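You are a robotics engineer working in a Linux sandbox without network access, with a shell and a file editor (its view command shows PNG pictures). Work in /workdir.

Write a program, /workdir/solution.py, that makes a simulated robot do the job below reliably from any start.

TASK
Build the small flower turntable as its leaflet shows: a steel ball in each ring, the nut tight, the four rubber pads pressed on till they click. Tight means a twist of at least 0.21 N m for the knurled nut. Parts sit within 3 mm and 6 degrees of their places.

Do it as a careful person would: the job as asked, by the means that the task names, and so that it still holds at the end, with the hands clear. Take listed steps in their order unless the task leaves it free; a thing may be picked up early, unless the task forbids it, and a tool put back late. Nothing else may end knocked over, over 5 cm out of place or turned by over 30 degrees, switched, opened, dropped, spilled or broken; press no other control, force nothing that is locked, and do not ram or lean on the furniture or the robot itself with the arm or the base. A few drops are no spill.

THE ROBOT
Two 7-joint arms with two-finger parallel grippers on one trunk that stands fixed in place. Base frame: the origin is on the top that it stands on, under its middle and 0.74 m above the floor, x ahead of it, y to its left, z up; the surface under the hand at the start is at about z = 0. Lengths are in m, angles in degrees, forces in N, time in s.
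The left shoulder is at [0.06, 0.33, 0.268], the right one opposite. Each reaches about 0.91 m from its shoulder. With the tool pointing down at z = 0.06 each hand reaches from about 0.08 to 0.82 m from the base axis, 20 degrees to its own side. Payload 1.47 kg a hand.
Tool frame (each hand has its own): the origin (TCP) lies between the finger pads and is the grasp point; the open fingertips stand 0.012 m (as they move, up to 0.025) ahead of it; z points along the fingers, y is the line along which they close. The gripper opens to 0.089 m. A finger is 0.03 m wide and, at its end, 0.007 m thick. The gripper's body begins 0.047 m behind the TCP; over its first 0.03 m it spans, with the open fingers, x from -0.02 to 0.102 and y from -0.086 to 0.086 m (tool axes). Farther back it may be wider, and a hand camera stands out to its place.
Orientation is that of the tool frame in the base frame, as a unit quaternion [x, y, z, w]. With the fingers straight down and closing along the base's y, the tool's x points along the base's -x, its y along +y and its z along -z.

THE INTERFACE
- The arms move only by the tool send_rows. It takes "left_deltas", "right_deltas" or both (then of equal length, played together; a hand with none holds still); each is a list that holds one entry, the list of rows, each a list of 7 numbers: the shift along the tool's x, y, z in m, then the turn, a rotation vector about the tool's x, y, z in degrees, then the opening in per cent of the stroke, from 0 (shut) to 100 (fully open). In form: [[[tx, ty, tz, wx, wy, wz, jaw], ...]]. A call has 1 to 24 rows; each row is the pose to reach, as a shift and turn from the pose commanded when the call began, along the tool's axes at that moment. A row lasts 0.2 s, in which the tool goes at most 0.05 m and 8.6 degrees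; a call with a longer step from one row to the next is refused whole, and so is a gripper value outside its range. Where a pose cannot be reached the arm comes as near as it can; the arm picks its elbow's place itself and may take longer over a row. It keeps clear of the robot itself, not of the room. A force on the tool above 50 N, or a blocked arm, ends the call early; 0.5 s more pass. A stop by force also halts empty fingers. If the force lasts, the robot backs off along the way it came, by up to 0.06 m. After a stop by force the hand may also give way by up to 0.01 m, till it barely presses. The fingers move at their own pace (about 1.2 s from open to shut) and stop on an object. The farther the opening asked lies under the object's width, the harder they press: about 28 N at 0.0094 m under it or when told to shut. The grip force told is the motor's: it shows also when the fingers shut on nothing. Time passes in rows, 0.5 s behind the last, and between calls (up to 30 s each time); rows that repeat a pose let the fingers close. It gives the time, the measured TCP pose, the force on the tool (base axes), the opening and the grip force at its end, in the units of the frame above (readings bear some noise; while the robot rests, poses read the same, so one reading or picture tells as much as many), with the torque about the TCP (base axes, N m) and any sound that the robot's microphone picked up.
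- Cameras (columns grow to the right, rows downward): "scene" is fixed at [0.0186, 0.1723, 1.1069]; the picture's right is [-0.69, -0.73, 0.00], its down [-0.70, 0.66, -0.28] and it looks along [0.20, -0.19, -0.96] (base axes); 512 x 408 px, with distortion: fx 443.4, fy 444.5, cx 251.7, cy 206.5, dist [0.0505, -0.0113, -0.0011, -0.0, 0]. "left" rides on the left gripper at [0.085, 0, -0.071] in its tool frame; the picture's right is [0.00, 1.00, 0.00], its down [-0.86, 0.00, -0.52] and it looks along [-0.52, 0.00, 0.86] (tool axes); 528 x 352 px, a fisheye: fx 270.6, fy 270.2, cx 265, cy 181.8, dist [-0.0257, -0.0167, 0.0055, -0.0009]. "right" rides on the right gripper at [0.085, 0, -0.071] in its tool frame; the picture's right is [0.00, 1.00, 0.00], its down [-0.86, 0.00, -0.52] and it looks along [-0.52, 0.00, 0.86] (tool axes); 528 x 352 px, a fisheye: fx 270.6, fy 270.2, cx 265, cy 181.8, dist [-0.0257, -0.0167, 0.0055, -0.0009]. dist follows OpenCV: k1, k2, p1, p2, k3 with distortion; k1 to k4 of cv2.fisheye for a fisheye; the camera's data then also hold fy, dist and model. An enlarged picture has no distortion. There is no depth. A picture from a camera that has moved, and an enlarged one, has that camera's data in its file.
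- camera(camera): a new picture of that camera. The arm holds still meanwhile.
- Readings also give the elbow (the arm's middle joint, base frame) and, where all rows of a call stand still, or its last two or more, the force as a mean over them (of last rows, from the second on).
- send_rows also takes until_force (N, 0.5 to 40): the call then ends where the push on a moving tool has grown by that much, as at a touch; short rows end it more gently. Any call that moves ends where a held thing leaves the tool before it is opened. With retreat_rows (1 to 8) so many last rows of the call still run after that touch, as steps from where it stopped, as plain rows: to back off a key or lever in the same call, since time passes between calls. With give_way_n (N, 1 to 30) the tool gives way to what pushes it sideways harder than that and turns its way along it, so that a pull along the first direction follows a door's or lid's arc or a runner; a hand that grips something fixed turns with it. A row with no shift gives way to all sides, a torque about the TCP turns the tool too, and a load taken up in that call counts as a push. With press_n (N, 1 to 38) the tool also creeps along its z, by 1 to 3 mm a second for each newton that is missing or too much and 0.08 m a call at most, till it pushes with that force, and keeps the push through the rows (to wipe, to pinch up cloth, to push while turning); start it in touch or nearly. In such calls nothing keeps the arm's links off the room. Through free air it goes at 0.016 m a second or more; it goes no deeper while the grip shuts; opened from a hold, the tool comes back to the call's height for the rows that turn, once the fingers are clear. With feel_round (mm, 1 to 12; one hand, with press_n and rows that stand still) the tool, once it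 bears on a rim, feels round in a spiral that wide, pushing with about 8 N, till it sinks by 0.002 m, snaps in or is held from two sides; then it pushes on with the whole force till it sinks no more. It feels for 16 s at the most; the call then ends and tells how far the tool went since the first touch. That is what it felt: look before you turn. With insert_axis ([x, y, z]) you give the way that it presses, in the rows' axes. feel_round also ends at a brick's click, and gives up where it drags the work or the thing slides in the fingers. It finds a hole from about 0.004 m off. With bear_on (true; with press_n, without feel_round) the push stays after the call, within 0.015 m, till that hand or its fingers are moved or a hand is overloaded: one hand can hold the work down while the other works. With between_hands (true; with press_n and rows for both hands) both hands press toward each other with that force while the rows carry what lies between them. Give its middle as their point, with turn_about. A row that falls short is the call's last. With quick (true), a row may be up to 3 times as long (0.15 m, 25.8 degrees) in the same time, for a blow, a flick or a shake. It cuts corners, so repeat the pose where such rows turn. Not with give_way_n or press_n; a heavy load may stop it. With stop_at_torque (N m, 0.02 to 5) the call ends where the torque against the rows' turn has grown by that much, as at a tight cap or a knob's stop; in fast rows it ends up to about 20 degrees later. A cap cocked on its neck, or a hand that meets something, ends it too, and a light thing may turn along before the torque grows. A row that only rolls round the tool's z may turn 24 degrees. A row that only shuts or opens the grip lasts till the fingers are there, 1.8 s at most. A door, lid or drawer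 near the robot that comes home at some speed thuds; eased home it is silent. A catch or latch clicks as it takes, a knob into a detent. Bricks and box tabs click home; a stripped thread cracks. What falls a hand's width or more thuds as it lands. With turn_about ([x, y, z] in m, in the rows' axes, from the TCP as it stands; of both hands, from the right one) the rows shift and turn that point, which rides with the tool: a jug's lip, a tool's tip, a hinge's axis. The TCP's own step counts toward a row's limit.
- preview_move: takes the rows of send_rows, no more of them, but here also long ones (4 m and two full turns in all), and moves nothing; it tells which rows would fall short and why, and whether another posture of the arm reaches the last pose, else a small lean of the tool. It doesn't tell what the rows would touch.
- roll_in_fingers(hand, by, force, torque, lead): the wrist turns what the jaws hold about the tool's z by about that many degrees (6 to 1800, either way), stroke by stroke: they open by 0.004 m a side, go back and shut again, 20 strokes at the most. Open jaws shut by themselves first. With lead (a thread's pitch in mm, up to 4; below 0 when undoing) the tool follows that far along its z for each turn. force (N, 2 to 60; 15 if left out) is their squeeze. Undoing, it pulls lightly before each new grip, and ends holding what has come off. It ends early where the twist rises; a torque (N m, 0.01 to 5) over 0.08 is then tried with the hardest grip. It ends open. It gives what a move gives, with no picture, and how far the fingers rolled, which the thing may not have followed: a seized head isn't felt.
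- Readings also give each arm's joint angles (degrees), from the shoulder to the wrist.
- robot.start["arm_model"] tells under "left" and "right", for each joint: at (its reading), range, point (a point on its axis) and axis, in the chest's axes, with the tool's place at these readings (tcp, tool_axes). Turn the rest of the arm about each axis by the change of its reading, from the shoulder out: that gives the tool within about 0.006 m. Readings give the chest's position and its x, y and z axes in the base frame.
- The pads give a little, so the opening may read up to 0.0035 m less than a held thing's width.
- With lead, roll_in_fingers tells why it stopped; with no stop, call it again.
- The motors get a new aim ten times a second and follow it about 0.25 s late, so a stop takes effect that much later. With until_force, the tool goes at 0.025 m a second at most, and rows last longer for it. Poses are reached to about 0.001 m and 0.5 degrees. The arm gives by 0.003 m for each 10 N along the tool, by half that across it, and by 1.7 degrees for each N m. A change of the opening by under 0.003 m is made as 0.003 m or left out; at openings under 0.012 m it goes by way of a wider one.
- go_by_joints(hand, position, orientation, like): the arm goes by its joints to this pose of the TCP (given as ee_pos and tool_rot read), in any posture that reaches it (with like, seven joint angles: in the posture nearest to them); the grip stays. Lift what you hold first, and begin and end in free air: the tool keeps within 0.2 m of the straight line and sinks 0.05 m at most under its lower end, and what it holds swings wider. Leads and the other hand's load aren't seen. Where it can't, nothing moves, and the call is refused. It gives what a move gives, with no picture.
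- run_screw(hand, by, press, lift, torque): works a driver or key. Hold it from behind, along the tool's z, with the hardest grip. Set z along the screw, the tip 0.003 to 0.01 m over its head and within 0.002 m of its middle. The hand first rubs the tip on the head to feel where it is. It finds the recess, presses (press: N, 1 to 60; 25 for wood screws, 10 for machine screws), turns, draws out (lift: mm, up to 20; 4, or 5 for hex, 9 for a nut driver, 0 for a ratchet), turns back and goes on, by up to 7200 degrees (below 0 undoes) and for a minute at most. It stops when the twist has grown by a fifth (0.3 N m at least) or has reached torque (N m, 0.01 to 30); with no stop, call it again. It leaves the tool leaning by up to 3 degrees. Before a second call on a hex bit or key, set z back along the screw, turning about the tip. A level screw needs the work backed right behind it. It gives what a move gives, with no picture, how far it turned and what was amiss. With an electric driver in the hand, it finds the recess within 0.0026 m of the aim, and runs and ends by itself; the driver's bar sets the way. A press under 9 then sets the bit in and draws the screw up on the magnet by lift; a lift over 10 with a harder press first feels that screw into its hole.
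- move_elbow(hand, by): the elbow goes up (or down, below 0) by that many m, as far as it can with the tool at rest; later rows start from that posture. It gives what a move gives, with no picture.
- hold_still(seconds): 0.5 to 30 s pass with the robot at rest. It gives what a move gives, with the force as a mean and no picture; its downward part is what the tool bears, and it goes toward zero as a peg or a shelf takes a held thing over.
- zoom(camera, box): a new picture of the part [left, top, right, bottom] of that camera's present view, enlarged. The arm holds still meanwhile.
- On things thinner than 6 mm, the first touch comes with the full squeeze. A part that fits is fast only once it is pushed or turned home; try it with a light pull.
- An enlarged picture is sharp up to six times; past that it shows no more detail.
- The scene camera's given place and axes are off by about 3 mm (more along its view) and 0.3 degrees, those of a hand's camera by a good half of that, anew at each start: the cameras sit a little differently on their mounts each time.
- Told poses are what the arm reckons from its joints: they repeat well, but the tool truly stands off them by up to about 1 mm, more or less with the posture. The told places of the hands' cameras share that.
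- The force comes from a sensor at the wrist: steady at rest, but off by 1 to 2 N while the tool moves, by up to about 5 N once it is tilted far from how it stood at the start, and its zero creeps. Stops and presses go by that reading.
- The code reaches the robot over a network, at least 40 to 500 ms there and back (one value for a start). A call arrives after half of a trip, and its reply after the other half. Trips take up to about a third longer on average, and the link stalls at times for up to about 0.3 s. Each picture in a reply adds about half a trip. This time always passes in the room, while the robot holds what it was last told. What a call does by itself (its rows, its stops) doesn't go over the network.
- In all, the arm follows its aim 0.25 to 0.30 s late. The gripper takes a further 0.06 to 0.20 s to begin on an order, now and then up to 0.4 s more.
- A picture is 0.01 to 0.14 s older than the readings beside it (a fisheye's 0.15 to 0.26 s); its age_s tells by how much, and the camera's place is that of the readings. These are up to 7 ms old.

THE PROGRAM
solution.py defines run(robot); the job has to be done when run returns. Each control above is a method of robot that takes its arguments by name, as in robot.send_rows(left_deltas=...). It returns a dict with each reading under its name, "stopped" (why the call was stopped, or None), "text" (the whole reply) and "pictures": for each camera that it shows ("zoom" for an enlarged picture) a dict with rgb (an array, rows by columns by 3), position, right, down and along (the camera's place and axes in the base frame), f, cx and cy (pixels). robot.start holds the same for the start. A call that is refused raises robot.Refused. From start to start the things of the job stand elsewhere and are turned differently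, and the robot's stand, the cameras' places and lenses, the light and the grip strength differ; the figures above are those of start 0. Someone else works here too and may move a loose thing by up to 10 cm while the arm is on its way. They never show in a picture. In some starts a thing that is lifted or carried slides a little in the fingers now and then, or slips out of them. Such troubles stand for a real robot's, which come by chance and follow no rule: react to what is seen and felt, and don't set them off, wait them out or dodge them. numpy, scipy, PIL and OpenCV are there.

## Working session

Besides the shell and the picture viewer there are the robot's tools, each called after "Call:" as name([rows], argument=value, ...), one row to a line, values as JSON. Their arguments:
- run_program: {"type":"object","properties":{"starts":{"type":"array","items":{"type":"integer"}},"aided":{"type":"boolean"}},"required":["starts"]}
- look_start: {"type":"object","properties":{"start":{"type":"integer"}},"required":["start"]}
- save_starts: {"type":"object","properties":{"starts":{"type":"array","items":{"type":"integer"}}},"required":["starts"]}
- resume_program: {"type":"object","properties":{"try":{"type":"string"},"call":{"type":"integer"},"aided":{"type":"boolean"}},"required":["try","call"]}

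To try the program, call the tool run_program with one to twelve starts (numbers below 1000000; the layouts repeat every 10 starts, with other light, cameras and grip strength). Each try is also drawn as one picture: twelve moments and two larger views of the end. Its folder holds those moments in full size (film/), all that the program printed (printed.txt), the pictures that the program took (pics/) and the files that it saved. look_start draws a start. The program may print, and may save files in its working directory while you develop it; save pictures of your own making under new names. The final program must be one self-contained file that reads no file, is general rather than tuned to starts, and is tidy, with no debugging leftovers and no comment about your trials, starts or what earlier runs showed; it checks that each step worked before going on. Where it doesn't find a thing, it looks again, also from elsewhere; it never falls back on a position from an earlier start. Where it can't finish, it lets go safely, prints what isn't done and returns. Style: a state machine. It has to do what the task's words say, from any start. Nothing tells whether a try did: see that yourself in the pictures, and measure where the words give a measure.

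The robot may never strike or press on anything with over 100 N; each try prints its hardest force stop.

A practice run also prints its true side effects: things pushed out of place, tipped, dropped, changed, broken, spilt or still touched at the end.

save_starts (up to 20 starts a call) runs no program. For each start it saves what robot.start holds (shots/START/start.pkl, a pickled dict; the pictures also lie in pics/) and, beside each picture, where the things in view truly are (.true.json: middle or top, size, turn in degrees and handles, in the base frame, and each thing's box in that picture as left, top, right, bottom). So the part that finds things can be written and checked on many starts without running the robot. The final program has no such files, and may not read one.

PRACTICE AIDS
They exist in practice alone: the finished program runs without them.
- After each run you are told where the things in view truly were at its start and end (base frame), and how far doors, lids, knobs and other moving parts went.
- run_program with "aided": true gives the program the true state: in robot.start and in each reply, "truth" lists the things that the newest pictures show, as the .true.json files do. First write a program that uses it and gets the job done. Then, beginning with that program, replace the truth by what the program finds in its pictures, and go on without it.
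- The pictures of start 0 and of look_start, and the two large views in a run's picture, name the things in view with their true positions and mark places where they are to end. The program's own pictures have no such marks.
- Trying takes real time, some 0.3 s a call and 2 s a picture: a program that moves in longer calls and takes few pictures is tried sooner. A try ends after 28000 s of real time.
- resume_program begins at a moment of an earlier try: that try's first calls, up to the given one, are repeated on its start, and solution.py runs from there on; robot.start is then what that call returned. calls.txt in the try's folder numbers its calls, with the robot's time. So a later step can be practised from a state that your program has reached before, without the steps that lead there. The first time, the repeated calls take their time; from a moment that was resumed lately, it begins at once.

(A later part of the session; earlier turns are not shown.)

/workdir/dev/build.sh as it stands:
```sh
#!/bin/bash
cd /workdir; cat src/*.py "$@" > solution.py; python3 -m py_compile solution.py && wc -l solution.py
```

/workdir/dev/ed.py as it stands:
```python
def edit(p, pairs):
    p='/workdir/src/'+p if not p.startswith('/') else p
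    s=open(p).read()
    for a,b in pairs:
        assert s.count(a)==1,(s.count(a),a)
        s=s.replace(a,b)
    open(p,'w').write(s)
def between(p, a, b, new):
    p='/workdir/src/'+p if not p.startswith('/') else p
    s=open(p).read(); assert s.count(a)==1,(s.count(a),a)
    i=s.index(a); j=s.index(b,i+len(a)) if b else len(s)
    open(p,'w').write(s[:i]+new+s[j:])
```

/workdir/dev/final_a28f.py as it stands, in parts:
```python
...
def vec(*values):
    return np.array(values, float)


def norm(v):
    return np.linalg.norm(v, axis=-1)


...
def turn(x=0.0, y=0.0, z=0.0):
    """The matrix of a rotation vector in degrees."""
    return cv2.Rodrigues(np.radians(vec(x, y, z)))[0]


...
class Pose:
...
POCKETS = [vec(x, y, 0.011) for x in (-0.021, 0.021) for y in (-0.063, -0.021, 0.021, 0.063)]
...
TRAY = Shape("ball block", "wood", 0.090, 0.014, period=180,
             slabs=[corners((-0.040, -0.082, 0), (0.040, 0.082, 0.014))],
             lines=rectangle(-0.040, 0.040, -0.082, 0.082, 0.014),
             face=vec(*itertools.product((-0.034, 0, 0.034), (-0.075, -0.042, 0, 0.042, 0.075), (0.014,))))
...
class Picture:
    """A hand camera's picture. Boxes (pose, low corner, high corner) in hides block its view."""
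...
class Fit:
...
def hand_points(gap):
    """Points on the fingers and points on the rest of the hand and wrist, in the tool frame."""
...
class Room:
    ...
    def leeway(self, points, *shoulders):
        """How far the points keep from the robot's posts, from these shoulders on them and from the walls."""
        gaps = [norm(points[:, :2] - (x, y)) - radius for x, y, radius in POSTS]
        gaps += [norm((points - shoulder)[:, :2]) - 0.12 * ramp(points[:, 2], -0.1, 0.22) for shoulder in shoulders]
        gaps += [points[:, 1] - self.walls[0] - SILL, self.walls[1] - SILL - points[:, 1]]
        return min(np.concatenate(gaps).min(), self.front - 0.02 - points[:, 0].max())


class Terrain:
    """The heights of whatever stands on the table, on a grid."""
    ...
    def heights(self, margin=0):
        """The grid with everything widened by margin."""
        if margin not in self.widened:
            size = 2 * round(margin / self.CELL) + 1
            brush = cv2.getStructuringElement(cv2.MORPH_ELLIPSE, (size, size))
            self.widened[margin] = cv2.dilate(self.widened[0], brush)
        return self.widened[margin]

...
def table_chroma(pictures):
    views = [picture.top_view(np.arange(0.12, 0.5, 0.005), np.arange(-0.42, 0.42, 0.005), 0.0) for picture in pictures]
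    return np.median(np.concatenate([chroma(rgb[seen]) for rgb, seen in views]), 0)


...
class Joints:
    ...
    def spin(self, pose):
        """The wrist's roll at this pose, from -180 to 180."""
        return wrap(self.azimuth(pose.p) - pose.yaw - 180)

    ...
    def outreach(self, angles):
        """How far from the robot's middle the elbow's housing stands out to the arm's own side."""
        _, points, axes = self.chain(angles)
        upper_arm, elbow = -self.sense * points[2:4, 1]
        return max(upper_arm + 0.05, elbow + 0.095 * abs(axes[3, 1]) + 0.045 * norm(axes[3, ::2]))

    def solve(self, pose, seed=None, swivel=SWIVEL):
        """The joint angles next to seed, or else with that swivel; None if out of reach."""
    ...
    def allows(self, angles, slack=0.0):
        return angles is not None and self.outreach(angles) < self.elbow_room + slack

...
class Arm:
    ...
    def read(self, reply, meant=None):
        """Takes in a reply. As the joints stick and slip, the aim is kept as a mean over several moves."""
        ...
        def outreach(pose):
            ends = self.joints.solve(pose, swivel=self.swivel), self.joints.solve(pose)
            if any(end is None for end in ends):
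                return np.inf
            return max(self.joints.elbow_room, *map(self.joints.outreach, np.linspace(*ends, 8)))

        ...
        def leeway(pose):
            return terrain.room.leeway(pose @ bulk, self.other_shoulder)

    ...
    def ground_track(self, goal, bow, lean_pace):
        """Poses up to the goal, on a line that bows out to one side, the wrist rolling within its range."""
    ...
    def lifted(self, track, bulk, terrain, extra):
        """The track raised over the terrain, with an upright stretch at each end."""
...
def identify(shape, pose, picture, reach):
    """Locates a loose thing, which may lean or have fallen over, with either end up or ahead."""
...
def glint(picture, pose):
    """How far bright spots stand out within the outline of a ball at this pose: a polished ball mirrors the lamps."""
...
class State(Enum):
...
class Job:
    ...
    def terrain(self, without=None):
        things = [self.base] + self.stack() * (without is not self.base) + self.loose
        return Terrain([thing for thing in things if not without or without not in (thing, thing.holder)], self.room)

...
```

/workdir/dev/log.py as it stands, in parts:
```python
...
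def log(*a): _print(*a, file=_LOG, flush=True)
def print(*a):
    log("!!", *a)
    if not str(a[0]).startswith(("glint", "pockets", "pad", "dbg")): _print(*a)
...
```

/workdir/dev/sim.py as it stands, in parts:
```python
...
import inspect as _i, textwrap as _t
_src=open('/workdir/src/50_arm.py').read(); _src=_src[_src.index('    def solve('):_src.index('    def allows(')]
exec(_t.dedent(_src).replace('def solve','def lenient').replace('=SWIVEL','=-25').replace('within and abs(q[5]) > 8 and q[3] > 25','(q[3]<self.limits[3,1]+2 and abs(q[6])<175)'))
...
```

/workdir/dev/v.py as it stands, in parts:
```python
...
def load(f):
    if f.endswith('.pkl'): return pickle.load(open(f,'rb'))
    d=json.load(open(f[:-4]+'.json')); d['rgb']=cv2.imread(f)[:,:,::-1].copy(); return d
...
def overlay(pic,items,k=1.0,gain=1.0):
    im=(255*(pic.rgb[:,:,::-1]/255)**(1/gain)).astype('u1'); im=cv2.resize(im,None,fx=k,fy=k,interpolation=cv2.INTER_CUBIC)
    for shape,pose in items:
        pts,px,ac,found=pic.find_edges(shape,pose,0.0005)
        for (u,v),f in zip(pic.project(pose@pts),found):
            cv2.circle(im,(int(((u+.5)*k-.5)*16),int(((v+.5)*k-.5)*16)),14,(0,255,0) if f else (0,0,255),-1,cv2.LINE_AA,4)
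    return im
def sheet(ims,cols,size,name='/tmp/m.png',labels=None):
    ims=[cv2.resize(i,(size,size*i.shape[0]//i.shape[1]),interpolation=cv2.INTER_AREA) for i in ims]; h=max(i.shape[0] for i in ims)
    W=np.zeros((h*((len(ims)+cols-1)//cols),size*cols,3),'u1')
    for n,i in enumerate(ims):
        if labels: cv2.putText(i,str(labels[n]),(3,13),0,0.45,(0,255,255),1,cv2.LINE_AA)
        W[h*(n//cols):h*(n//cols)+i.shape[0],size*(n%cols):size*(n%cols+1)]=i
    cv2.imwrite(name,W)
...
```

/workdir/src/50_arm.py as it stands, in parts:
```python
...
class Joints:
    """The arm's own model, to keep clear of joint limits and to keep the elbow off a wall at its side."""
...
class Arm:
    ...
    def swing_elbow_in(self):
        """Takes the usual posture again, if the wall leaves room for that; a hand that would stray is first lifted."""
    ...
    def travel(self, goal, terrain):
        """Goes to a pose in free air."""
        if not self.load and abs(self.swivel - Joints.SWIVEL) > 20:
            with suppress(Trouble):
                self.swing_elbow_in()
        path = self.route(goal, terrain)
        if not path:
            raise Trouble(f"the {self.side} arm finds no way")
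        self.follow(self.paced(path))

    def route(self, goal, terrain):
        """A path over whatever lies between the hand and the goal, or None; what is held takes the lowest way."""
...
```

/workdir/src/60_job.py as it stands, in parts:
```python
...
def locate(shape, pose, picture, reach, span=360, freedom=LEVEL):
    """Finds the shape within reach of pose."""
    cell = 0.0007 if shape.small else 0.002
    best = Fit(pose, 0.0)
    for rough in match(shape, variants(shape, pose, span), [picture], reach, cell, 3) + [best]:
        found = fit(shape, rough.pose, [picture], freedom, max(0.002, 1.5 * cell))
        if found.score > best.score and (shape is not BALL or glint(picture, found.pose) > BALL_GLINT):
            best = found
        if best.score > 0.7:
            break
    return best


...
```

View /tmp/m.png

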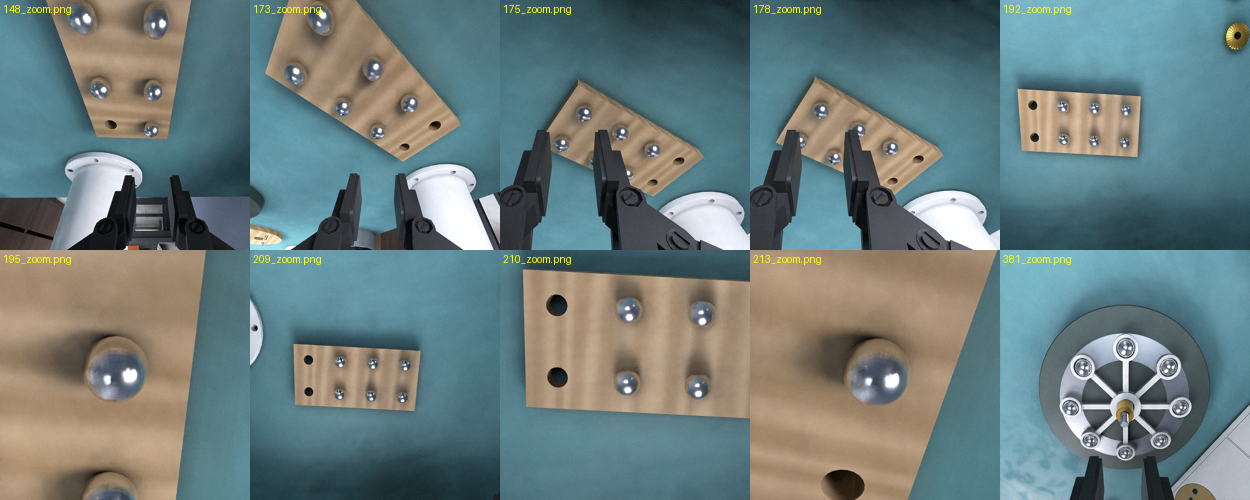

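```bash
cd /workdir; cat dev/v.py | head -40; cat src/30_vision.py | sed -n 1,212p
```

```text
import sys,json,glob,pickle,time,os
exec(''.join(open(f).read() for f in sorted(glob.glob('/workdir/src/*.py'))))
np.set_printoptions(precision=4,suppress=True,linewidth=170)
def load(f):
    if f.endswith('.pkl'): return pickle.load(open(f,'rb'))
    d=json.load(open(f[:-4]+'.json')); d['rgb']=cv2.imread(f)[:,:,::-1].copy(); return d
def truth(s):
    T=[]
    for f in glob.glob(f'/workdir/shots/{s}/pics/*.true.json'):
        for t in json.load(open(f))['things']:
            if not any(t['name']==u['name'] and t['centre']==u['centre'] for u in T): T.append(t)
    B=np.array([t['centre'] for t in T if t['name']=='steel ball'])
    if len(B)==8 and not any(t['name']=='ball block' for t in T):
        c=B.mean(0); ax=np.linalg.svd((B-c)[:,:2])[2][1]
        T.append(dict(name='ball block',centre=[c[0],c[1],0.007],foot_top_z=[0,0.014],yaw=bearing(ax)))
    return T
NAMES={'base':'green spindle base','bush':'brass bush','cage':'ball cage','ball':'steel ball','ball block':'ball block','disc':'plywood disc','washer':'thick washer','nut':'knurled nut','pad':'rubber pad'}
def overlay(pic,items,k=1.0,gain=1.0):
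    im=(255*(pic.rgb[:,:,::-1]/255)**(1/gain)).astype('u1'); im=cv2.resize(im,None,fx=k,fy=k,interpolation=cv2.INTER_CUBIC)
    for shape,pose in items:
        pts,px,ac,found=pic.find_edges(shape,pose,0.0005)
        for (u,v),f in zip(pic.project(pose@pts),found):
            cv2.circle(im,(int(((u+.5)*k-.5)*16),int(((v+.5)*k-.5)*16)),14,(0,255,0) if f else (0,0,255),-1,cv2.LINE_AA,4)
    return im
def sheet(ims,cols,size,name='/tmp/m.png',labels=None):
    ims=[cv2.resize(i,(size,size*i.shape[0]//i.shape[1]),interpolation=cv2.INTER_AREA) for i in ims]; h=max(i.shape[0] for i in ims)
    W=np.zeros((h*((len(ims)+cols-1)//cols),size*cols,3),'u1')
    for n,i in enumerate(ims):
        if labels: cv2.putText(i,str(labels[n]),(3,13),0,0.45,(0,255,255),1,cv2.LINE_AA)
        W[h*(n//cols):h*(n//cols)+i.shape[0],size*(n%cols):size*(n%cols+1)]=i
    cv2.imwrite(name,W)
def residuals(S,pose,p,w=0.001):
    res={}
    pts,px,ac,ok=p.find_edges(S,pose,w)
    pr=p.project(pose@pts); out=unit(p.project(pose@(pts+1e-4*unit(pts*(1,1,0))))-pr)
    d=((px-pr)*out).sum(1)/p.pixels_per_metre(pose.p)*1000
    for q,dd,o in zip(pts,d,ok):
        if o: res.setdefault((float(round(norm(q[:2])*1000,1)),float(round(q[2]*1000,1))),[]).append(dd)
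    return {a:(len(b),round(float(np.median(b)),2)) for a,b in sorted(res.items()) if len(b)>8}
# ---------------------------------------------------------------- pictures

def ramp(value, zero, one):
    return np.clip((value - zero) / (one - zero), 0, 1)


def chroma(rgb):
    return np.log(rgb[..., ::2] + 4) - np.log(rgb[..., 1:2] + 4)


def colour_map(colour, rgb, table):
    """How well each pixel suits a colour, from 0 to 1; table is the table's chroma in that camera."""
    tint = chroma(rgb)
    warmth = tint[..., 0] - tint[..., 1]
    in_shade = np.clip(tint @ table / max(table @ table, 0.04), 1, 2)[..., None] * table
    like_table = ramp(norm(tint - in_shade) / max(norm(table), 0.2), 0.65, 0.35)
    if colour == "table":
        return like_table
    if colour == "brass":
        return ramp(warmth, 0.3, 0.7)
    if colour == "wood":
        return ramp(warmth, 0.0, 0.2)
    if colour == "sparkling":
        light = cv2.GaussianBlur(np.log(rgb.mean(-1) + 8), (0, 0), 1.0)
        (xx, xy), (_, yy) = (np.gradient(slope) for slope in np.gradient(light))
        spots = (-(xx + yy) / 2 - np.hypot((xx - yy) / 2, xy)).clip(0)
        return ramp(np.sqrt(cv2.GaussianBlur(spots ** 2, (0, 0), 4.0)), 0.005, 0.015)
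    if colour == "black":
        light = rgb.mean(-1)
        around = cv2.medianBlur(light.astype(np.uint8), min(2 * (min(light.shape) // 3) + 1, 71))
        return ramp((light + 4) / (around + 4.0), 0.8, 0.55)
    return ramp(warmth, 0.55, 0.35) * (1 - like_table)


class Picture:
    """A hand camera's picture. Boxes (pose, low corner, high corner) in hides block its view."""

    def __init__(self, data, mount=Pose(ORIGIN), hides=(), table=None):
        self.rgb = data["rgb"].astype(np.float32)
        axes = np.array([data["right"], data["down"], data["along"]]).T
        self.camera = Pose(vec(*data["position"]), Rotation.from_matrix(axes).as_matrix()) @ mount
        self.focus = vec(data["f"], data.get("fy", data["f"]))
        self.centre = vec(data["cx"], data["cy"])
        self.fisheye = data["dist"] if data.get("model") == "fisheye" else None
        self.size = vec(*self.rgb.shape[1::-1])
        self.hides = list(hides)
        self.table = table

    def project(self, points, camera=None):
        local = (camera or self.camera).inv() @ points
        flat = local[..., :2] / np.maximum(local[..., 2:], 1e-3)
        if self.fisheye is not None:
            off_axis = np.arctan(norm(flat))
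            flat = unit(flat) * (off_axis * np.polyval([*self.fisheye[::-1], 1], off_axis ** 2))[..., None]
        return self.centre + self.focus * flat

    def pixels_per_metre(self, point):
        return self.focus[0] / norm(point - self.camera.p)

    def sees(self, points):
        pixels = self.project(points)
        seen = ((pixels > 3) & (pixels < self.size - 4)).all(-1)
        for pose, low, high in self.hides:
            eye = pose.inv() @ self.camera.p
            rays = pose.inv() @ points - eye + 1e-12
            a, b = (low - eye) / rays, (high - eye) / rays
            enters, leaves = np.minimum(a, b).max(-1), np.maximum(a, b).min(-1)
            seen &= (enters > leaves) | (enters > 1) | (leaves < 0)
        return seen

    def sample(self, pixels, blur=0.0):
        rgb = cv2.GaussianBlur(self.rgb, (0, 0), blur) if blur > 0.5 else self.rgb
        return cv2.remap(rgb, pixels.astype(np.float32), None, cv2.INTER_LINEAR, borderMode=cv2.BORDER_REPLICATE)

    def top_view(self, xs, ys, z):
        """The level z as seen from above (x down the rows, y along them), and where it is seen."""
        points = np.stack(np.meshgrid(xs, ys, z, indexing="ij"), -1)[:, :, 0]
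        shrink = (xs[1] - xs[0]) * self.pixels_per_metre(points.mean((0, 1)))
        return self.sample(self.project(points), 0.35 * shrink), self.sees(points)

    def find_edges(self, shape, pose, window):
        """Pairs the shape's edges with the picture's, looking up to window metres to each side."""
        points, along = shape.edges(pose.inv() @ self.camera.p)
        seen = self.sees(pose @ points)
        points, along = points[seen], along[seen]
        pixels = self.project(pose @ points)
        along = unit(self.project(pose @ (points + 1e-4 * along)) - pixels)
        across = along[:, ::-1] * (1, -1)
        if not len(points):
            return points, pixels, across, np.zeros(0, bool)
        scale = self.pixels_per_metre(pose.p)
        window = max(1.5, window * scale)
        steps = np.arange(-int(2 * window) - 8, int(2 * window) + 9) / 2
        normal = pixels[:, None] + steps[:, None] * across[:, None]
        spread = np.linspace(-1, 1, 5) * np.clip(0.0006 * scale, 1, 4)
        strips = [self.sample(normal + k * along[:, None]) for k in spread]
        slope = 2 * norm(gaussian_filter1d(np.mean(strips, 0), 1.6, axis=1, order=1))
        peak = (slope >= np.roll(slope, 1, 1)) & (slope > np.roll(slope, -1, 1)) & (abs(steps) <= window)
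        best = np.argmax(peak * np.sqrt(slope) * np.exp(-(steps / window) ** 2), 1).clip(1, len(steps) - 2)
        before, top, after = (slope[np.arange(len(best)), best + k] for k in (-1, 0, 1))
        offset = steps[best] + np.clip(0.25 * (before - after) / np.minimum(before - 2 * top + after, -1e-6), -0.5, 0.5)
        return points, pixels + offset[:, None] * across, across, peak.any(1) & (top > self.faintest_edge)

    @cached_property
    def faintest_edge(self):
        smooth = cv2.GaussianBlur(self.rgb, (0, 0), 1.0)
        return 1.0 + 3.0 * np.quantile(norm(np.diff(smooth[::4], axis=1)), 0.4)


@dataclass
class Fit:
    pose: Pose
    score: float                # the share of the shape's edges that the pictures bear out
    mount: Pose = None          # the correction of the camera's place, where that was fitted too


LEVEL = vec(0.01, 0.01, 0.0007, 0, 0, 10)       # how far a fit may shift (m) and turn (degrees) a thing
ANY_WAY = vec(0.01, 0.01, 0.005, 10, 10, 10)


def fit(shape, pose, pictures, freedom=LEVEL, window=0.002, mount_freedom=np.zeros(6)):
    """Moves the shape from pose till its edges lie on those of the pictures."""
    sigma = np.r_[freedom, mount_freedom]
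    free = sigma > 0
    middle = shape.middle(pose)

    def unpack(x):
        v = np.zeros(12)
        v[free] = x * sigma[free]
        R = turn(*v[3:6])
        if not shape.period:
            R = swing(pose.R[:, 2], R @ pose.R[:, 2])
        return Pose(middle + v[:3] + R @ (pose.p - middle), R @ pose.R), Pose(v[6:9], turn(*v[9:]))

    def pair_up(x, window):
        placed, mount = unpack(x)
        as_seen = [picture.camera @ mount.inv() @ picture.camera.inv() @ placed for picture in pictures]
        return [(picture, *picture.find_edges(shape, seen, window)) for picture, seen in zip(pictures, as_seen)]

    def misses(x, pairs):
        placed, mount = unpack(x)
        offsets = [((picture.project(placed @ points, picture.camera @ mount) - pixels) * across).sum(1)[found]
                   for picture, points, pixels, across, found in pairs]
        return np.concatenate(offsets)

    def cost(x, pairs, tolerance):
        relative = misses(x, pairs) / tolerance
        weight = np.sqrt(60 * len(pictures) / max(len(relative), 60))
        return np.r_[weight * np.sign(relative) * np.sqrt(np.log1p(relative ** 2)), x]

    x = np.zeros(free.sum())
    scale = pictures[0].pixels_per_metre(middle)
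    for width in np.geomspace(max(window, 0.0005), 0.0005, 5):
        x = least_squares(cost, x, args=(pair_up(x, width), max(0.4, width * scale / 4)), max_nfev=12).x
    pairs = pair_up(x, 0.0005)
    shown = sum(len(pair[1]) for pair in pairs)
    placed, mount = unpack(x)
    return Fit(placed, (abs(misses(x, pairs)) < max(0.9, 0.0004 * scale)).sum() / max(shown, 30), mount)


def edge_maps(rgb):
    """For eight directions across an edge: how clearly such an edge runs at or beside each pixel."""
    smooth = cv2.GaussianBlur(np.log(rgb + 12), (0, 0), 0.7)
    dx, dy = np.gradient(smooth, axis=(0, 1))
    slopes = [norm(dx * np.cos(a) + dy * np.sin(a)) for a in np.arange(8) * np.pi / 8]
    floor = 0.02 + 2 * np.median(slopes[0])
    clear = [(slopes[k] - slopes[k - 4]).clip(0) / (slopes[k] + floor) for k in range(8)]
    return [cv2.GaussianBlur(c.astype(np.float32), (0, 0), 0.6) for c in clear]


def match(shape, poses, pictures, reach, cell, count=1):
    """Slides the shape, in each of the poses, by up to reach (in x, in y) over the pictures' top views.

    Returns the best count places as fits, scored by edges and colour.
    """
    centre = shape.middle(poses[0])
    level = centre[2] + abs(poses[0].R[2, 2]) * shape.height / 2
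    slide = np.ceil(np.broadcast_to(reach, 2) / cell).astype(int)
    border = int((shape.radius + 1.3 * shape.height) / cell) + 2
    xs, ys = (centre[k] + cell * np.arange(-slide[k] - border, slide[k] + border + 1) for k in (0, 1))
    close_up = np.max(reach) < 0.04
    sums = np.zeros((len(poses), 2, 2, *(2 * slide + 1)), np.float32)
    for picture in pictures:
        rgb, seen = picture.top_view(xs, ys, level)
        seen = seen.astype(np.float32)
        maps = [m * seen for m in edge_maps(rgb) + [colour_map(shape.colour, rgb, picture.table).astype(np.float32)]]
        eye = picture.camera.p if close_up else centre + 2 * UP

        def cells(points):
            return (eye + (points - eye) * (level - eye[2]) / (points[:, 2:] - eye[2]) - centre)[:, :2] / cell + border

        for pose, total in zip(poses, sums):
            points, along = shape.edges(pose.inv() @ eye)
            points, along = (column[::len(points) // 130 + 1] for column in (points, along))
            along = cells(pose @ (points + 1e-4 * along)) - cells(pose @ points)
            directions = np.round(bearing(along.T) / 22.5 + 4).astype(int) % 8
            for cue, spots, layers in ((0, points, directions), (1, shape.face, itertools.repeat(8))):
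                for (i, j), layer in zip(np.round(cells(pose @ spots)).astype(int).clip(0, 2 * border), layers):
                    window = np.s_[i:i + 2 * slide[0] + 1, j:j + 2 * slide[1] + 1]
                    total[cue, 0] += maps[layer][window] / len(spots)
                    total[cue, 1] += seen[window] / len(spots)
    edge, colour = np.moveaxis(sums[:, :, 0] / np.maximum(sums[:, :, 1], 0.6), 1, 0)
    scores = edge * (1 - (0.3 if close_up else 0.75) * (1 - colour))
    which, score = scores.argmax(0), scores.max(0)
    fits = []
    for _ in range(count):
        i, j = np.unravel_index(score.argmax(), score.shape)
        fits.append(Fit(poses[which[i, j]].shifted(vec(i - slide[0], j - slide[1], 0) * cell), float(score[i, j])))
        cv2.circle(score, (int(j), int(i)), 4 if close_up else int(1.5 * shape.radius / cell), 0, -1)
    return fits
```

```bash
cd /workdir; sed -n 118,163p src/20_shapes.py; awk '$2>255 && $2<400' runs/061_start104/calls.txt | tr '\n' ';' | cut -c1-1500
```

```text
BASE_TOP, DISC_TOP, PEG_TOP, SPINDLE_TOP = 0.020, 0.048, 0.059, 0.069
SPOKE_TOP = 0.006
RINGS = [polar(0.060, 45 * i) for i in range(8)]
PEGS = [polar(0.066, 45 + 90 * i) for i in range(4)]
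SLOTS = [vec(0, y, 0.012) for y in (-0.0305, 0.0305)]
POCKETS = [vec(x, y, 0.011) for x in (-0.021, 0.021) for y in (-0.063, -0.021, 0.021, 0.063)]

BASE = Shape("base", "plain", 0.095, BASE_TOP,
             solids=[(drum(0.095, 0, BASE_TOP, 0.001), ORIGIN), (drum(0.004, BASE_TOP, SPINDLE_TOP, 0.001), ORIGIN)],
             lines=[circle(0.0479, BASE_TOP), circle(0.0721, BASE_TOP)],
             face=ring_points(0.060, BASE_TOP, 16))
CAGE = Shape("cage", "plain", 0.072, 0.009, period=45,
             solids=[(drum(0.017, 0, 0.009), ORIGIN)] + [(drum(0.012, 0, 0.009), at) for at in RINGS],
             slabs=[corners((0, -0.003, 0), (0.05, 0.003, SPOKE_TOP)) @ turn(z=45 * i).T for i in range(8)],
             lines=[circle(0.0095, 0.009)] + [circle(0.00875, 0.009, at) for at in RINGS]
             + [line(*vec((0.018, y, SPOKE_TOP), (0.047, y, SPOKE_TOP)) @ turn(z=45 * i).T)
                for i in range(8) for y in (-0.003, 0.003)],
             face=np.concatenate([ring_points(r, 0.009, 8) for r in (0.013, 0.025, 0.040)]))
DISC_FACE = Shape("disc", "wood", 0.095, 0.012, period=180,
                  solids=[(drum(0.095, 0, 0.012), ORIGIN)],
                  lines=rectangle(-0.018, 0.018, 0.018, 0.043, 0.012, 0.005)
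                  + rectangle(-0.018, 0.018, -0.043, -0.018, 0.012, 0.005),
                  face=ring_points(0.086, 0.012, 16))
DISC = replace(DISC_FACE, lines=DISC_FACE.lines + [circle(0.0095, 0.012)],
               solids=DISC_FACE.solids + [(drum(0.004, 0.012, 0.023, 0.0012), at) for at in PEGS])
TRAY = Shape("ball block", "wood", 0.090, 0.014, period=180,
             slabs=[corners((-0.040, -0.082, 0), (0.040, 0.082, 0.014))],
             lines=rectangle(-0.040, 0.040, -0.082, 0.082, 0.014),
             face=vec(*itertools.product((-0.034, 0, 0.034), (-0.075, -0.042, 0, 0.042, 0.075), (0.014,))))
BALL = MirrorBall("ball", "sparkling", 0.008, 0.016, face=ring_points(0.003, 0.014, 6),
                  solids=[([(0.001, 0), (0.008, 0.005), (0.008, 0.011), (0.001, 0.016)], ORIGIN)])
PAD = Shape("pad", "black", 0.012, 0.025,
            solids=[([(0.012, 0)] + [tuple(vec(0.008, 0.021) + polar(0.004, 22.5 * i)[:2]) for i in range(5)], ORIGIN)],
            lines=[circle(0.004, 0, facing=-UP)],
            face=ring_points(0.006, 0.025, 8))
BUSH = sleeve("bush", "brass", 0.009, 0.029, 0.00435, 0.0005)
WASHER = sleeve("washer", "plain", 0.014, 0.008, 0.0044, 0.0005)
NUT = Shape("nut", "brass", 0.0146, 0.012,
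            solids=[(drum(0.0146, 0.002, 0.012), ORIGIN)],
            slabs=[ring_points(0.009)],
            lines=[circle(0.0043, 0.012), circle(0.0043, 0, facing=-UP), circle(0.009, 0, facing=-UP)],
            face=ring_points(0.009, 0.012, 12))


153 255.8 s send_rows;154 256.6 s send_rows;155 257.8 s send_rows;156 259.9 s send_rows;157 262.1 s send_rows;158 265.8 s send_rows;159 265.8 s zoom;160 269.2 s send_rows;161 273.1 s go_by_joints;162 274.9 s send_rows;163 275.0 s zoom;164 276.4 s zoom;165 281.2 s send_rows;166 281.3 s zoom;167 282.6 s send_rows;168 283.4 s send_rows;169 284.2 s send_rows;170 287.0 s send_rows;171 288.1 s send_rows;172 290.3 s send_rows;173 291.7 s go_by_joints;174 295.4 s send_rows;175 295.4 s zoom;176 298.8 s send_rows;177 301.4 s go_by_joints;178 303.0 s send_rows;179 303.0 s zoom;180 304.5 s zoom;181 309.5 s send_rows;182 309.6 s zoom;183 310.9 s send_rows;184 311.7 s send_rows;185 312.5 s send_rows;186 315.3 s send_rows;187 316.4 s send_rows;188 318.6 s send_rows;189 319.9 s go_by_joints;190 323.3 s send_rows;191 325.9 s go_by_joints;192 328.4 s send_rows;193 329.2 s send_rows;194 330.0 s go_by_joints;195 330.8 s send_rows;196 331.7 s send_rows;197 332.5 s go_by_joints;198 334.1 s go_by_joints;199 334.1 s camera;200 336.2 s go_by_joints;201 336.3 s camera;202 337.6 s go_by_joints;203 337.6 s camera;204 340.0 s go_by_joints;205 341.6 s go_by_joints;206 341.7 s camera;207 343.0 s go_by_joints;208 343.1 s camera;209 344.4 s go_by_joints;210 344.4 s camera;211 345.9 s go_by_joints;212 370.3 s send_rows;213 370.3 s zoom;214 372.3 s go_by_joints;215 377.8 s send_rows;216 378.8 s send_rows;217 378.9 s zoom;218 380.2 s send_rows;219 382.9 s send_rows;220 383.7 s send_rows;221 384.9 s send_rows;22
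```

```bash
cd /workdir; cat > /tmp/t.py <<'E'
exec(open('/workdir/dev/v.py').read())
R='/workdir/runs/061_start104/pics/'
def P(n, gap=0.028):
    d=load(R+f'{n:03d}_zoom.png')
    return d
# the tool pose isn't in the file; take it from the camera's place in the following plain reading
tray=Pose(vec(0.246,-0.392,0),turn(z=87))
table=table_chroma([Picture(load(f)) for f in sorted(glob.glob(R+'0[12]?_right.png'))])
_fit=fit
def fit(shape,pose,pics,*a,**k):
    f=_fit(shape,pose,pics,*a,**k); print('     fit',shape.name,round(f.score,2),(f.pose.p*1000).round(1),round(f.pose.yaw,1),round(f.pose.tilt,1)); return f
ims=[]
for n in (124,148,173,175,178):
    pic=Picture(P(n),table=table)
    f=identify(TRAY,tray,pic,0.014); print(n,round(f.score,2),f.pose.p*1000,f.pose.yaw,f.pose.tilt, pic.camera.p)
    print('  glints',[round(float(glint(pic,f.pose@Pose(q))),2) for q in POCKETS])
    ims.append(overlay(pic,[(TRAY,f.pose)]))
sheet(ims,5,250)
E
python3 /tmp/t.py
```

```text
     fit ball block 1.0 [ 241.8 -391.6   -2.3] 87.2 0.0
124 1.0 [ 242.5311 -390.8744    0.    ] 87.15795623956171 1.2074182697257333e-06 [ 0.2866 -0.3458  0.1329]
  glints [0.06, 1.03, 0.9, 0.88, 0.02, 0.9, 0.84, 0.85]
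     fit ball block 1.0 [ 242.3 -391.3   -1.9] 87.4 0.0
148 1.0 [ 242.3461 -391.3309    0.    ] 87.36466744980922 0.0 [ 0.2897 -0.4116  0.1333]
  glints [0.03, 1.07, 0.99, 0.97, 0.28, 0.96, 0.94, 0.15]
     fit ball block 0.79 [ 247.3 -392.6   -0.2] 88.0 0.0
     fit ball block 0.79 [ 244.1 -392.2   -1.8] 87.8 1.5
173 0.79 [ 247.3428 -392.5604    0.    ] 87.98715647372023 0.0 [ 0.2902 -0.4496  0.1439]
  glints [1.01, 0.96, 0.91, 0.13, 0.91, 0.91, 0.89, 0.14]
     fit ball block 0.69 [ 249.3 -397.3   -0.7] 88.0 0.0
     fit ball block 0.24 [ 247.9 -403.3    0.2] 81.4 0.0
     fit ball block 0.29 [ 251.3 -387.5   -0.3] 80.6 0.0
     fit ball block 0.48 [ 246.6 -393.3    0.9] 88.0 0.0
     fit ball block 0.76 [ 248.6 -397.9    2.1] 87.1 2.8
175 0.69 [ 249.3364 -397.3203    0.    ] 87.96799397782164 0.0 [ 0.3638 -0.4946  0.1727]
  glints [1.07, 1.04, 0.98, 0.15, 0.96, 0.28, 0.93, 0.15]
     fit ball block 0.77 [ 247.4 -397.3   -1.3] 88.0 0.0
     fit ball block 0.75 [ 247.3 -398.1    2.4] 87.0 3.1
178 0.77 [ 247.4003 -397.3092    0.    ] 87.9843465323195 0.0 [ 0.3508 -0.4983  0.1738]
  glints [1.0, 0.97, 0.91, 0.15, 0.89, 0.84, 0.05, 0.15]
```

```bash
cd /workdir; cat > dev/again.py <<'E'


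# ---- development: begin anew from an early call
_init = Job.__init__
def _again(self, robot):
    robot.start['pictures'] = {k: robot.camera(camera=k)['pictures'][k] for k in ('left', 'right')}
    _init(self, robot)
Job.__init__ = _again
_inspect0 = Job.inspect
def _stop(self):
    out = _inspect0(self)
    if STOP and self.kind.name == STOP: _print("STOP"); self.undone = lambda: []; return State.FINISHED
    return out
Job.inspect = _stop
_route = Arm.route
def _route_logged(self, goal, terrain):
    path = _route(self, goal, terrain)
    if not path:
        import pickle
        pickle.dump(dict(side=self.side, pose=(self.pose.p, self.pose.R), goal=(goal.p, goal.R), angles=self.angles, gap=self.gap, opening=self.opening, elbow_room=self.joints.elbow_room, heights=terrain.heights(), walls=terrain.room.walls, front=terrain.room.front), open(f"noway{_T[0]:.0f}_{len(self.barred)}.pkl", "wb"))
        log("    no way to", goal.p*1000, round(goal.yaw), round(goal.tilt), self.joints.spin(goal))
    return path
Arm.route = _route_logged
_look = Arm.look
def _look_logged(self, point, radius):
    pic = _look(self, point, radius)
    if radius > 0.1 and point[2] < 0.02:
        import pickle
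        pickle.dump(dict(point=point, rgb=pic.rgb.astype("u1"), camera=(pic.camera.p, pic.camera.R), focus=pic.focus, centre=pic.centre, hides=[(h[0].p, h[0].R, h[1], h[2]) for h in pic.hides], table=pic.table), open(f"look{_N[0]+1:03d}.pkl", "wb"))
    return pic
Arm.look = _look_logged
E
echo 'STOP = "disc"' > /tmp/s.py; dev/build.sh dev/log.py dev/again.py /tmp/s.py
```

```text
1980 solution.py
```

Call:
resume_program(try="061_start104", call=1)

```text
start 104: the program ran to its end; ended at 431 s after 265 calls; force stops 0; side effects: none; picture: runs/062_start104/film.png
truly, at the start (base frame, m): green spindle base middle [0.372, -0.048, 0.035], turned -85.0 degrees; brass bush middle [0.415, -0.186, 0.015], turned -83.0 degrees; ball cage middle [0.31, -0.25, 0.005], turned -90.0 degrees; steel ball middle [0.184, -0.368, 0.019], turned -93.0 degrees; steel ball middle [0.226, -0.37, 0.019], turned -93.0 degrees; steel ball middle [0.268, -0.372, 0.019], turned -93.0 degrees; steel ball middle [0.31, -0.374, 0.019], turned -93.0 degrees; steel ball middle [0.182, -0.41, 0.019], turned -93.0 degrees; steel ball middle [0.224, -0.412, 0.019], turned -93.0 degrees; steel ball middle [0.266, -0.414, 0.019], turned -93.0 degrees; steel ball middle [0.308, -0.416, 0.019], turned -93.0 degrees; plywood disc middle [0.268, 0.209, 0.012], turned -85.0 degrees; thick washer middle [0.445, -0.231, 0.004], turned -74.0 degrees; knurled nut middle [0.45, -0.287, 0.006], turned -112.0 degrees; rubber pad middle [0.423, 0.135, 0.013], turned -79.0 degrees; rubber pad middle [0.415, 0.199, 0.013], turned -103.0 degrees
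truly, at the end (base frame, m): green spindle base middle [0.372, -0.048, 0.035], turned -85.0 degrees; brass bush middle [0.372, -0.048, 0.035], turned -81.0 degrees; ball cage middle [0.372, -0.048, 0.025], turned -61.0 degrees; steel ball middle [0.356, -0.106, 0.028], turned -40.0 degrees; steel ball middle [0.43, -0.065, 0.028], turned 6.0 degrees; steel ball middle [0.32, -0.077, 0.028], turned -51.0 degrees; steel ball middle [0.344, 0.005, 0.028], turned 2.0 degrees; steel ball middle [0.388, 0.009, 0.028], turned 4.0 degrees; steel ball middle [0.314, -0.032, 0.028], turned -71.0 degrees; steel ball middle [0.401, -0.1, 0.028], turned 8.0 degrees; steel ball middle [0.424, -0.018, 0.028], turned -18.0 degrees; plywood disc middle [0.268, 0.209, 0.012], turned -85.0 degrees; thick washer middle [0.445, -0.231, 0.004], turned -74.0 degrees; knurled nut middle [0.45, -0.287, 0.006], turned -112.0 degrees; rubber pad middle [0.423, 0.135, 0.013], turned -79.0 degrees; rubber pad middle [0.415, 0.199, 0.013], turned -103.0 degrees
STOP
The turntable is built.
```

Call:
resume_program(try="061_start103", call=1)

```text
start 103: the program ran to its end; ended at 479 s after 278 calls; force stops 0; side effects: none; picture: runs/063_start103/film.png
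truly, at the start (base frame, m): green spindle base middle [0.244, 0.066, 0.035], turned -98.0 degrees; brass bush middle [0.389, -0.062, 0.015], turned -69.0 degrees; ball cage middle [0.159, -0.139, 0.005], turned -82.0 degrees; steel ball middle [0.209, -0.354, 0.019], turned -61.0 degrees; steel ball middle [0.245, -0.334, 0.019], turned -61.0 degrees; steel ball middle [0.282, -0.313, 0.019], turned -61.0 degrees; steel ball middle [0.319, -0.293, 0.019], turned -61.0 degrees; steel ball middle [0.229, -0.391, 0.019], turned -61.0 degrees; steel ball middle [0.266, -0.371, 0.019], turned -61.0 degrees; steel ball middle [0.302, -0.35, 0.019], turned -61.0 degrees; steel ball middle [0.339, -0.33, 0.019], turned -61.0 degrees; plywood disc middle [0.234, 0.31, 0.012], turned -85.0 degrees; thick washer middle [0.329, -0.2, 0.004], turned -79.0 degrees; knurled nut middle [0.383, -0.193, 0.006], turned -65.0 degrees; rubber pad middle [0.454, 0.203, 0.013], turned -66.0 degrees; rubber pad middle [0.379, 0.225, 0.013], turned -126.0 degrees
truly, at the end (base frame, m): green spindle base middle [0.244, 0.066, 0.035], turned -98.0 degrees; brass bush middle [0.244, 0.066, 0.035], turned -46.0 degrees; ball cage middle [0.245, 0.067, 0.025], turned -81.0 degrees; steel ball middle [0.21, 0.018, 0.028], turned 15.0 degrees; steel ball middle [0.293, 0.032, 0.028], turned 17.0 degrees; steel ball middle [0.254, 0.007, 0.028], turned -3.0 degrees; steel ball middle [0.304, 0.077, 0.028], turned 2.0 degrees; steel ball middle [0.235, 0.126, 0.028], turned 24.0 degrees; steel ball middle [0.196, 0.101, 0.028], turned 19.0 degrees; steel ball middle [0.28, 0.115, 0.028], turned 2.0 degrees; steel ball middle [0.186, 0.057, 0.028], turned -1.0 degrees; plywood disc middle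 [0.234, 0.31, 0.012], turned -85.0 degrees; thick washer middle [0.329, -0.2, 0.004], turned -79.0 degrees; knurled nut middle [0.383, -0.193, 0.006], turned -65.0 degrees; rubber pad middle [0.454, 0.203, 0.013], turned -66.0 degrees; rubber pad middle [0.379, 0.225, 0.013], turned -126.0 degrees
APPROACH: the right arm finds no way.
APPROACH: the right arm finds no way.
STOP
The turntable is built.
```

```bash
cd /workdir; cp dev/final_a28f.py solution.py; grep -E "ball block|mount \[" runs/062_start104/log.txt | cut -c1-170; echo; grep -B7 -A9 -m1 "no way to" runs/063_start103/log.txt | cut -c1-170; grep "no way to\|walls" runs/063_start103/log.txt
```

```text
     ball block [ 243. -390.    0.] 85
    fit#5 base score 0.89 at [371.66 -48.4    1.01] moved [0.53 0.29 0.  ] yaw 0.0 tilt 0.0 mount [-0.7  -1.28  1.21] [-0.23  0.12 -0.02]
    fit#10 base score 0.90 at [370.63 -49.67   0.31] moved [0.01 2.7  0.  ] yaw 0.0 tilt 0.0 mount [ 1.11  0.77 -4.31] [0.07 0.15 0.08]
    fit#24 ball block score 1.00 at [ 244.79 -393.11    0.59] moved [ 1.79 -1.11  0.59] yaw 87.3 tilt 0.0
    fit#28 ball block score 0.99 at [ 247.87 -394.89    2.85] moved [ 3.08 -1.78  2.85] yaw 87.8 tilt 0.0
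    fit#32 ball block score 1.00 at [ 245.15 -393.49    0.71] moved [0.09 0.21 0.71] yaw 88.1 tilt 0.0
    fit#36 ball block score 1.00 at [ 244.9  -394.28    0.48] moved [-0.25 -0.79  0.48] yaw 88.3 tilt 0.0
    fit#40 ball block score 1.00 at [ 244.8  -394.75    0.46] moved [-0.1  -0.47  0.46] yaw 88.6 tilt 0.0
    fit#44 ball block score 0.94 at [ 245.1  -394.31    0.46] moved [0.3  0.44 0.46] yaw 88.6 tilt 0.0
    fit#48 ball block score 1.00 at [ 244.41 -395.3     0.68] moved [-0.69  1.01  0.68] yaw 88.4 tilt 0.0
    fit#52 ball block score 1.00 at [ 243.38 -395.1     0.24] moved [0.97 0.19 0.24] yaw 88.7 tilt 0.0

   158.9 r send_ n=1  p=[243.7  65.3  54. ] gap=26.0 F=[-0.2, -0.3, -0.2] sw=-5 q4,7=[135, 147] out=0.346  
   160.3 r send_ n=4  p=[241.1  64.5  90.6] gap=26.0 F=[0.0, -0.4, -0.2] sw=-9 q4,7=[135, 142] out=0.362  
== inspect bush t=160.3
   162.2 r send_ n=6  p=[244.9  66.5 160.1] gap=26.0 F=[0.1, -0.8, -0.1] sw=-11 q4,7=[130, 139] out=0.383  
    fit#16 base score 0.85 at [244.72  65.6    0.6 ] moved [ 0.27 -0.39 -0.17] yaw 0.0 tilt 0.0
    fit#17 bush score 0.74 at [244.41  65.26  20.59] moved [-0.31 -0.34 -0.18] yaw 0.0 tilt 0.0
== approach cage t=162.2
    no way to [ 159.   -141.     89.92] -248 180 129.8664799941538
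!! APPROACH: the right arm finds no way.
== recover cage t=162.2
== calibrate cage t=162.2
== inspect cage t=162.2
   164.8 r send_ n=1  p=[244.9  66.6 160.1] gap=42.0 F=[0.0, -0.9, -0.1] sw=-11 q4,7=[130, 139] out=0.383  
    fit#18 base score 0.86 at [244.76  65.62   0.64] moved [ 0.04  0.02 -0.13] yaw 0.0 tilt 0.0
    fit#19 cage score 0.11 at [245.47  63.95  20.7 ] moved [-1.29  0.33 -0.07] yaw 22.8 tilt 0.0
    fit#20 cage score 0.06 at [240.87  69.37  20.75] moved [ 0.11 -0.24 -0.02] yaw -12.8 tilt 0.0
    fit#21 cage score 0.09 at [240.67  61.86  20.79] moved [-0.09  0.25  0.02] yaw -1.4 tilt 0.0
    walls [-0.54  0.66] 0.696
    no way to [ 159.   -141.     89.92] -248 180 129.8664799941538
    no way to [ 159.   -141.     89.92] -202 180 84.86647999415379
```

```bash
cd /workdir; cat > /tmp/t2.py <<'E'
exec(open('/workdir/dev/v.py').read())
start=pickle.load(open('/workdir/shots/85/start.pkl','rb'))
class Rb: pass
rb=Rb(); rb.start=start
for f in sorted(glob.glob('/workdir/runs/063_start103/noway*.pkl')):
    d=pickle.load(open(f,'rb')); arm=Arm(rb,d['side']); arm.pose=arm.aim=Pose(*d['pose']); arm.angles=d['angles']; arm.gap=d['gap']; arm.opening=d['opening']; arm.joints.elbow_room=d['elbow_room']
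    terrain=Terrain([],Room(d['heights'],d['walls'],d['front'])); goal=Pose(*d['goal'])
    print(f, arm.angles, 'goal solve', arm.joints.solve(goal), 'limits', arm.joints.limits.T)
    bulk=np.concatenate(hand_points(round(max(arm.gap,arm.opening),3)))
    lee=lambda p: terrain.room.leeway(p@bulk,arm.other_shoulder)
    print('leeway',lee(arm.pose),lee(goal))
    for bow in (0,0.04,-0.04,0.08,-0.08):
        path=arm.lifted(arm.ground_track(goal,bow,1),bulk,terrain,0); q=arm.angles
        for k,p in enumerate(path[1::2]+path[-1:]):
            q2=arm.joints.solve(p,q)
            if q2 is None or not arm.joints.allows(q2,0.012) or lee(p)<0.003:
                print('  bow',bow,k,len(path)//2,p.p*1000,q.round(),None if q2 is None else round(arm.joints.outreach(q2),3),round(lee(p),4)); break
            q=q2
E
python3 /tmp/t2.py
cat > /tmp/t.py <<'E'
exec(open('/workdir/dev/v.py').read())
R='/workdir/runs/061_start104/pics/'
table=table_chroma([Picture(load(f)) for f in sorted(glob.glob(R+'01?_right.png'))])
mount=Pose(vec(1.11,0.77,-4.31)/1000,turn(0.07,0.15,0.08))
tray=Pose(vec(0.243,-0.392,0),turn(z=85))
for n in (124,148,173,175,178):
    pic=Picture(load(R+f'{n:03d}_zoom.png'),mount,table=table)
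    f=identify(TRAY,tray,pic,0.014); tray=f.pose; print(n,round(f.score,2),f.pose.p*1000,round(f.pose.yaw,1),round(f.pose.tilt,1),[round(float(glint(pic,f.pose@Pose(q))),2) for q in POCKETS])
E
python3 /tmp/t.py
```

```text
/workdir/runs/063_start103/noway162_1.pkl [ 27.   -1.3  37.9 129.9   1.1  51.4 139.2] goal solve [ 24.2129 -56.9182  49.2129 174.0553  46.5585  60.9038  96.8627] limits [[-167. -108. -167.   -3. -167.  -87. -169.]
 [ 167.  110.  167.  181.  167.  170.  169.]]
leeway 0.11899449939406018 0.06122481976259915
  bow 0 12 14 [ 162.5792 -132.3542  108.1908] [ 40. -41.  27. 170.  23.  50. 114.] 0.523 0.0691
  bow 0.04 16 18 [ 167.065  -136.7431  108.1868] [ 38. -42.  25. 171.  22.  51. 115.] 0.522 0.0676
  bow -0.04 16 18 [ 156.3038 -132.2882  108.1868] [ 44. -44.  28. 171.  24.  52. 113.] 0.53 0.0667
  bow 0.08 20 22 [ 169.7812 -139.3866  108.1845] [ 36. -43.  24. 171.  21.  51. 115.] 0.522 0.0668
  bow -0.08 11 22 [131.0426 -13.9726 108.2701] [ 38. -18.  39. 153.  17.  42. 122.] 0.448 -0.0047
/workdir/runs/063_start103/noway165_2.pkl [ 27.   -1.3  37.9 129.9   1.   51.4 139.2] goal solve [ 24.2095 -56.9133  49.2095 174.0549  46.5547  60.8996  51.8597] limits [[-167. -108. -167.   -3. -167.  -87. -169.]
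 [ 167.  110.  167.  181.  167.  170.  169.]]
leeway 0.11902097210730866 0.06550150524505556
  bow 0 12 14 [ 162.5792 -132.35    108.1908] [ 44. -40.  23. 170.  19.  49.  78.] 0.531 0.0754
  bow 0.04 16 18 [ 167.0654 -136.739   108.1868] [ 42. -41.  21. 171.  18.  50.  77.] 0.531 0.0735
  bow -0.04 15 18 [ 151.6027 -115.1445  108.1987] [ 48. -39.  25. 169.  21.  49.  78.] 0.527 0.0696
  bow 0.08 20 22 [ 169.7818 -139.3827  108.1845] [ 40. -42.  19. 172.  17.  50.  77.] 0.531 0.0725
  bow -0.08 11 22 [131.0377 -13.9368 108.2701] [ 40. -18.  38. 154.  16.  42. 102.] 0.449 0.0022
124 1.0 [ 245.4648 -392.5813    0.    ] 87.2 0.0 [0.06, 0.77, 0.57, 0.76, 0.02, 0.9, 0.86, 0.82]
148 1.0 [ 245.5824 -392.83      0.    ] 87.4 0.0 [0.03, 1.07, 0.97, 0.97, 0.25, 0.95, 0.95, 0.15]
173 0.81 [ 258.2689 -394.9749    0.    ] 88.0 0.0 [0.05, 0.04, 0.13, 0.15, 0.18, 0.07, 0.04, 0.15]
175 0.81 [ 245.0851 -393.9202    0.    ] 87.9 0.0 [1.09, 1.02, 0.98, 0.17, 0.96, 0.31, 0.96, 0.15]
178 0.86 [ 244.454  -394.0484    0.    ] 88.0 0.0 [0.98, 0.95, 0.9, 0.15, 0.9, 0.84, 0.06, 0.17]
```

```bash
cd /workdir; cat > /tmp/t3.py <<'E'
exec(open('/workdir/dev/v.py').read())
rng=np.random.default_rng(0)
R='/workdir/runs/061_start104/pics/'
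table=table_chroma([Picture(load(f)) for f in sorted(glob.glob(R+'01?_right.png'))])
mount=Pose(vec(1.11,0.77,-4.31)/1000,turn(0.07,0.15,0.08))
cases=[(Picture(load(R+f'{n:03d}_zoom.png'),mount,table=table),Pose(vec(0.245,-0.3935,0),turn(z=87.8))) for n in (124,148,173,175,178,251,271,292,295,317,342,363)]
for run,pose in (('062_start104',Pose(vec(0.245,-0.394,0),turn(z=88))),('063_start103',Pose(vec(0.274,-0.342,0),turn(z=119-90+90)))):
  for f in sorted(glob.glob(f'/workdir/runs/{run}/look*.pkl')):
    d=pickle.load(open(f,'rb'))
    if norm(d['point'][:2]-pose.p[:2])>0.03: continue
    pic=Picture(load(R+'124_zoom.png')); pic.rgb=d['rgb'].astype('f4'); pic.camera=Pose(*d['camera']); pic.focus=d['focus']; pic.centre=d['centre']; pic.size=vec(*pic.rgb.shape[1::-1]); pic.table=d['table']; pic.hides=[(Pose(a,b),c,e) for a,b,c,e in d['hides']]
    cases.append((pic,pose))
bad=0; t=time.time(); n=0
for k,(pic,pose) in enumerate(cases):
    out=[]
    for _ in range(5):
        prior=Pose(pose.p+vec(*rng.normal(0,0.0025,2),0),turn(z=rng.normal(0,1.5))@pose.R)
        f=identify(TRAY,prior,pic,0.014); e=norm(f.pose.p-pose.p); n+=1
        if e>0.004: bad+=1; out.append((round(float(e*1000),1),round(float(f.score),2)))
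    if out: print(k,out)
print('bad',bad,'of',n,round((time.time()-t)/n,2),'s each')
E
echo before; python3 /tmp/t3.py
python3 - <<'E'
exec(open('/workdir/dev/ed.py').read())
edit('60_job.py',[('''    cell = 0.0007 if shape.small else 0.002
    best = Fit(pose, 0.0)
''','''    cell = 0.0007 if shape.small else 0.002
    enough = 0.95 if shape is TRAY else 0.7         # the block's long sides alone give a fair score
    best = Fit(pose, 0.0)
'''),('''        if best.score > 0.7:
            break
''','''        if best.score > enough:
            break
''')])
edit('50_arm.py',[('''        """Goes to a pose in free air."""
        if not self.load and abs(self.swivel - Joints.SWIVEL) > 20:
            with suppress(Trouble):
                self.swing_elbow_in()
        path = self.route(goal, terrain)
''','''        """Goes to a pose in free air; with an empty hand, an elbow that has drifted or bars the way is swung in."""
        path = None
        if self.load or abs(self.swivel - Joints.SWIVEL) <= 20:
            path = self.route(goal, terrain)
        if not path and not self.load:
            with suppress(Trouble):
                self.swing_elbow_in()
            path = self.route(goal, terrain)
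''')])
E
echo after; python3 /tmp/t3.py; sed -i 's/^    terrain=Terrain/    arm.angles=arm.joints.solve(arm.pose)\n    terrain=Terrain/; s/^    print(f, arm.angles.*/    print(f, bool(arm.route(goal,terrain))); continue/' /tmp/t2.py; python3 /tmp/t2.py
```

```text
before
2 [(13.3, 0.81), (13.3, 0.81)]
3 [(9.6, 0.76), (5.0, 0.7)]
4 [(5.3, 0.74), (5.3, 0.73), (5.3, 0.74)]
10 [(5.5, 0.89), (5.5, 0.89), (5.5, 0.89), (5.5, 0.89), (5.5, 0.89)]
11 [(6.0, 0.97), (6.0, 0.97), (6.0, 0.97), (6.0, 0.97), (6.0, 0.97)]
bad 17 of 140 0.05 s each
after
2 [(13.3, 0.81)]
3 [(9.6, 0.76), (5.0, 0.7)]
4 [(5.3, 0.74), (5.3, 0.74)]
10 [(5.5, 0.89), (5.5, 0.89), (5.5, 0.89), (5.5, 0.89), (5.5, 0.89)]
11 [(6.0, 0.97), (6.0, 0.97), (6.0, 0.97), (6.0, 0.97), (6.0, 0.97)]
bad 15 of 140 0.07 s each
/workdir/runs/063_start103/noway162_1.pkl False
/workdir/runs/063_start103/noway165_2.pkl False
```

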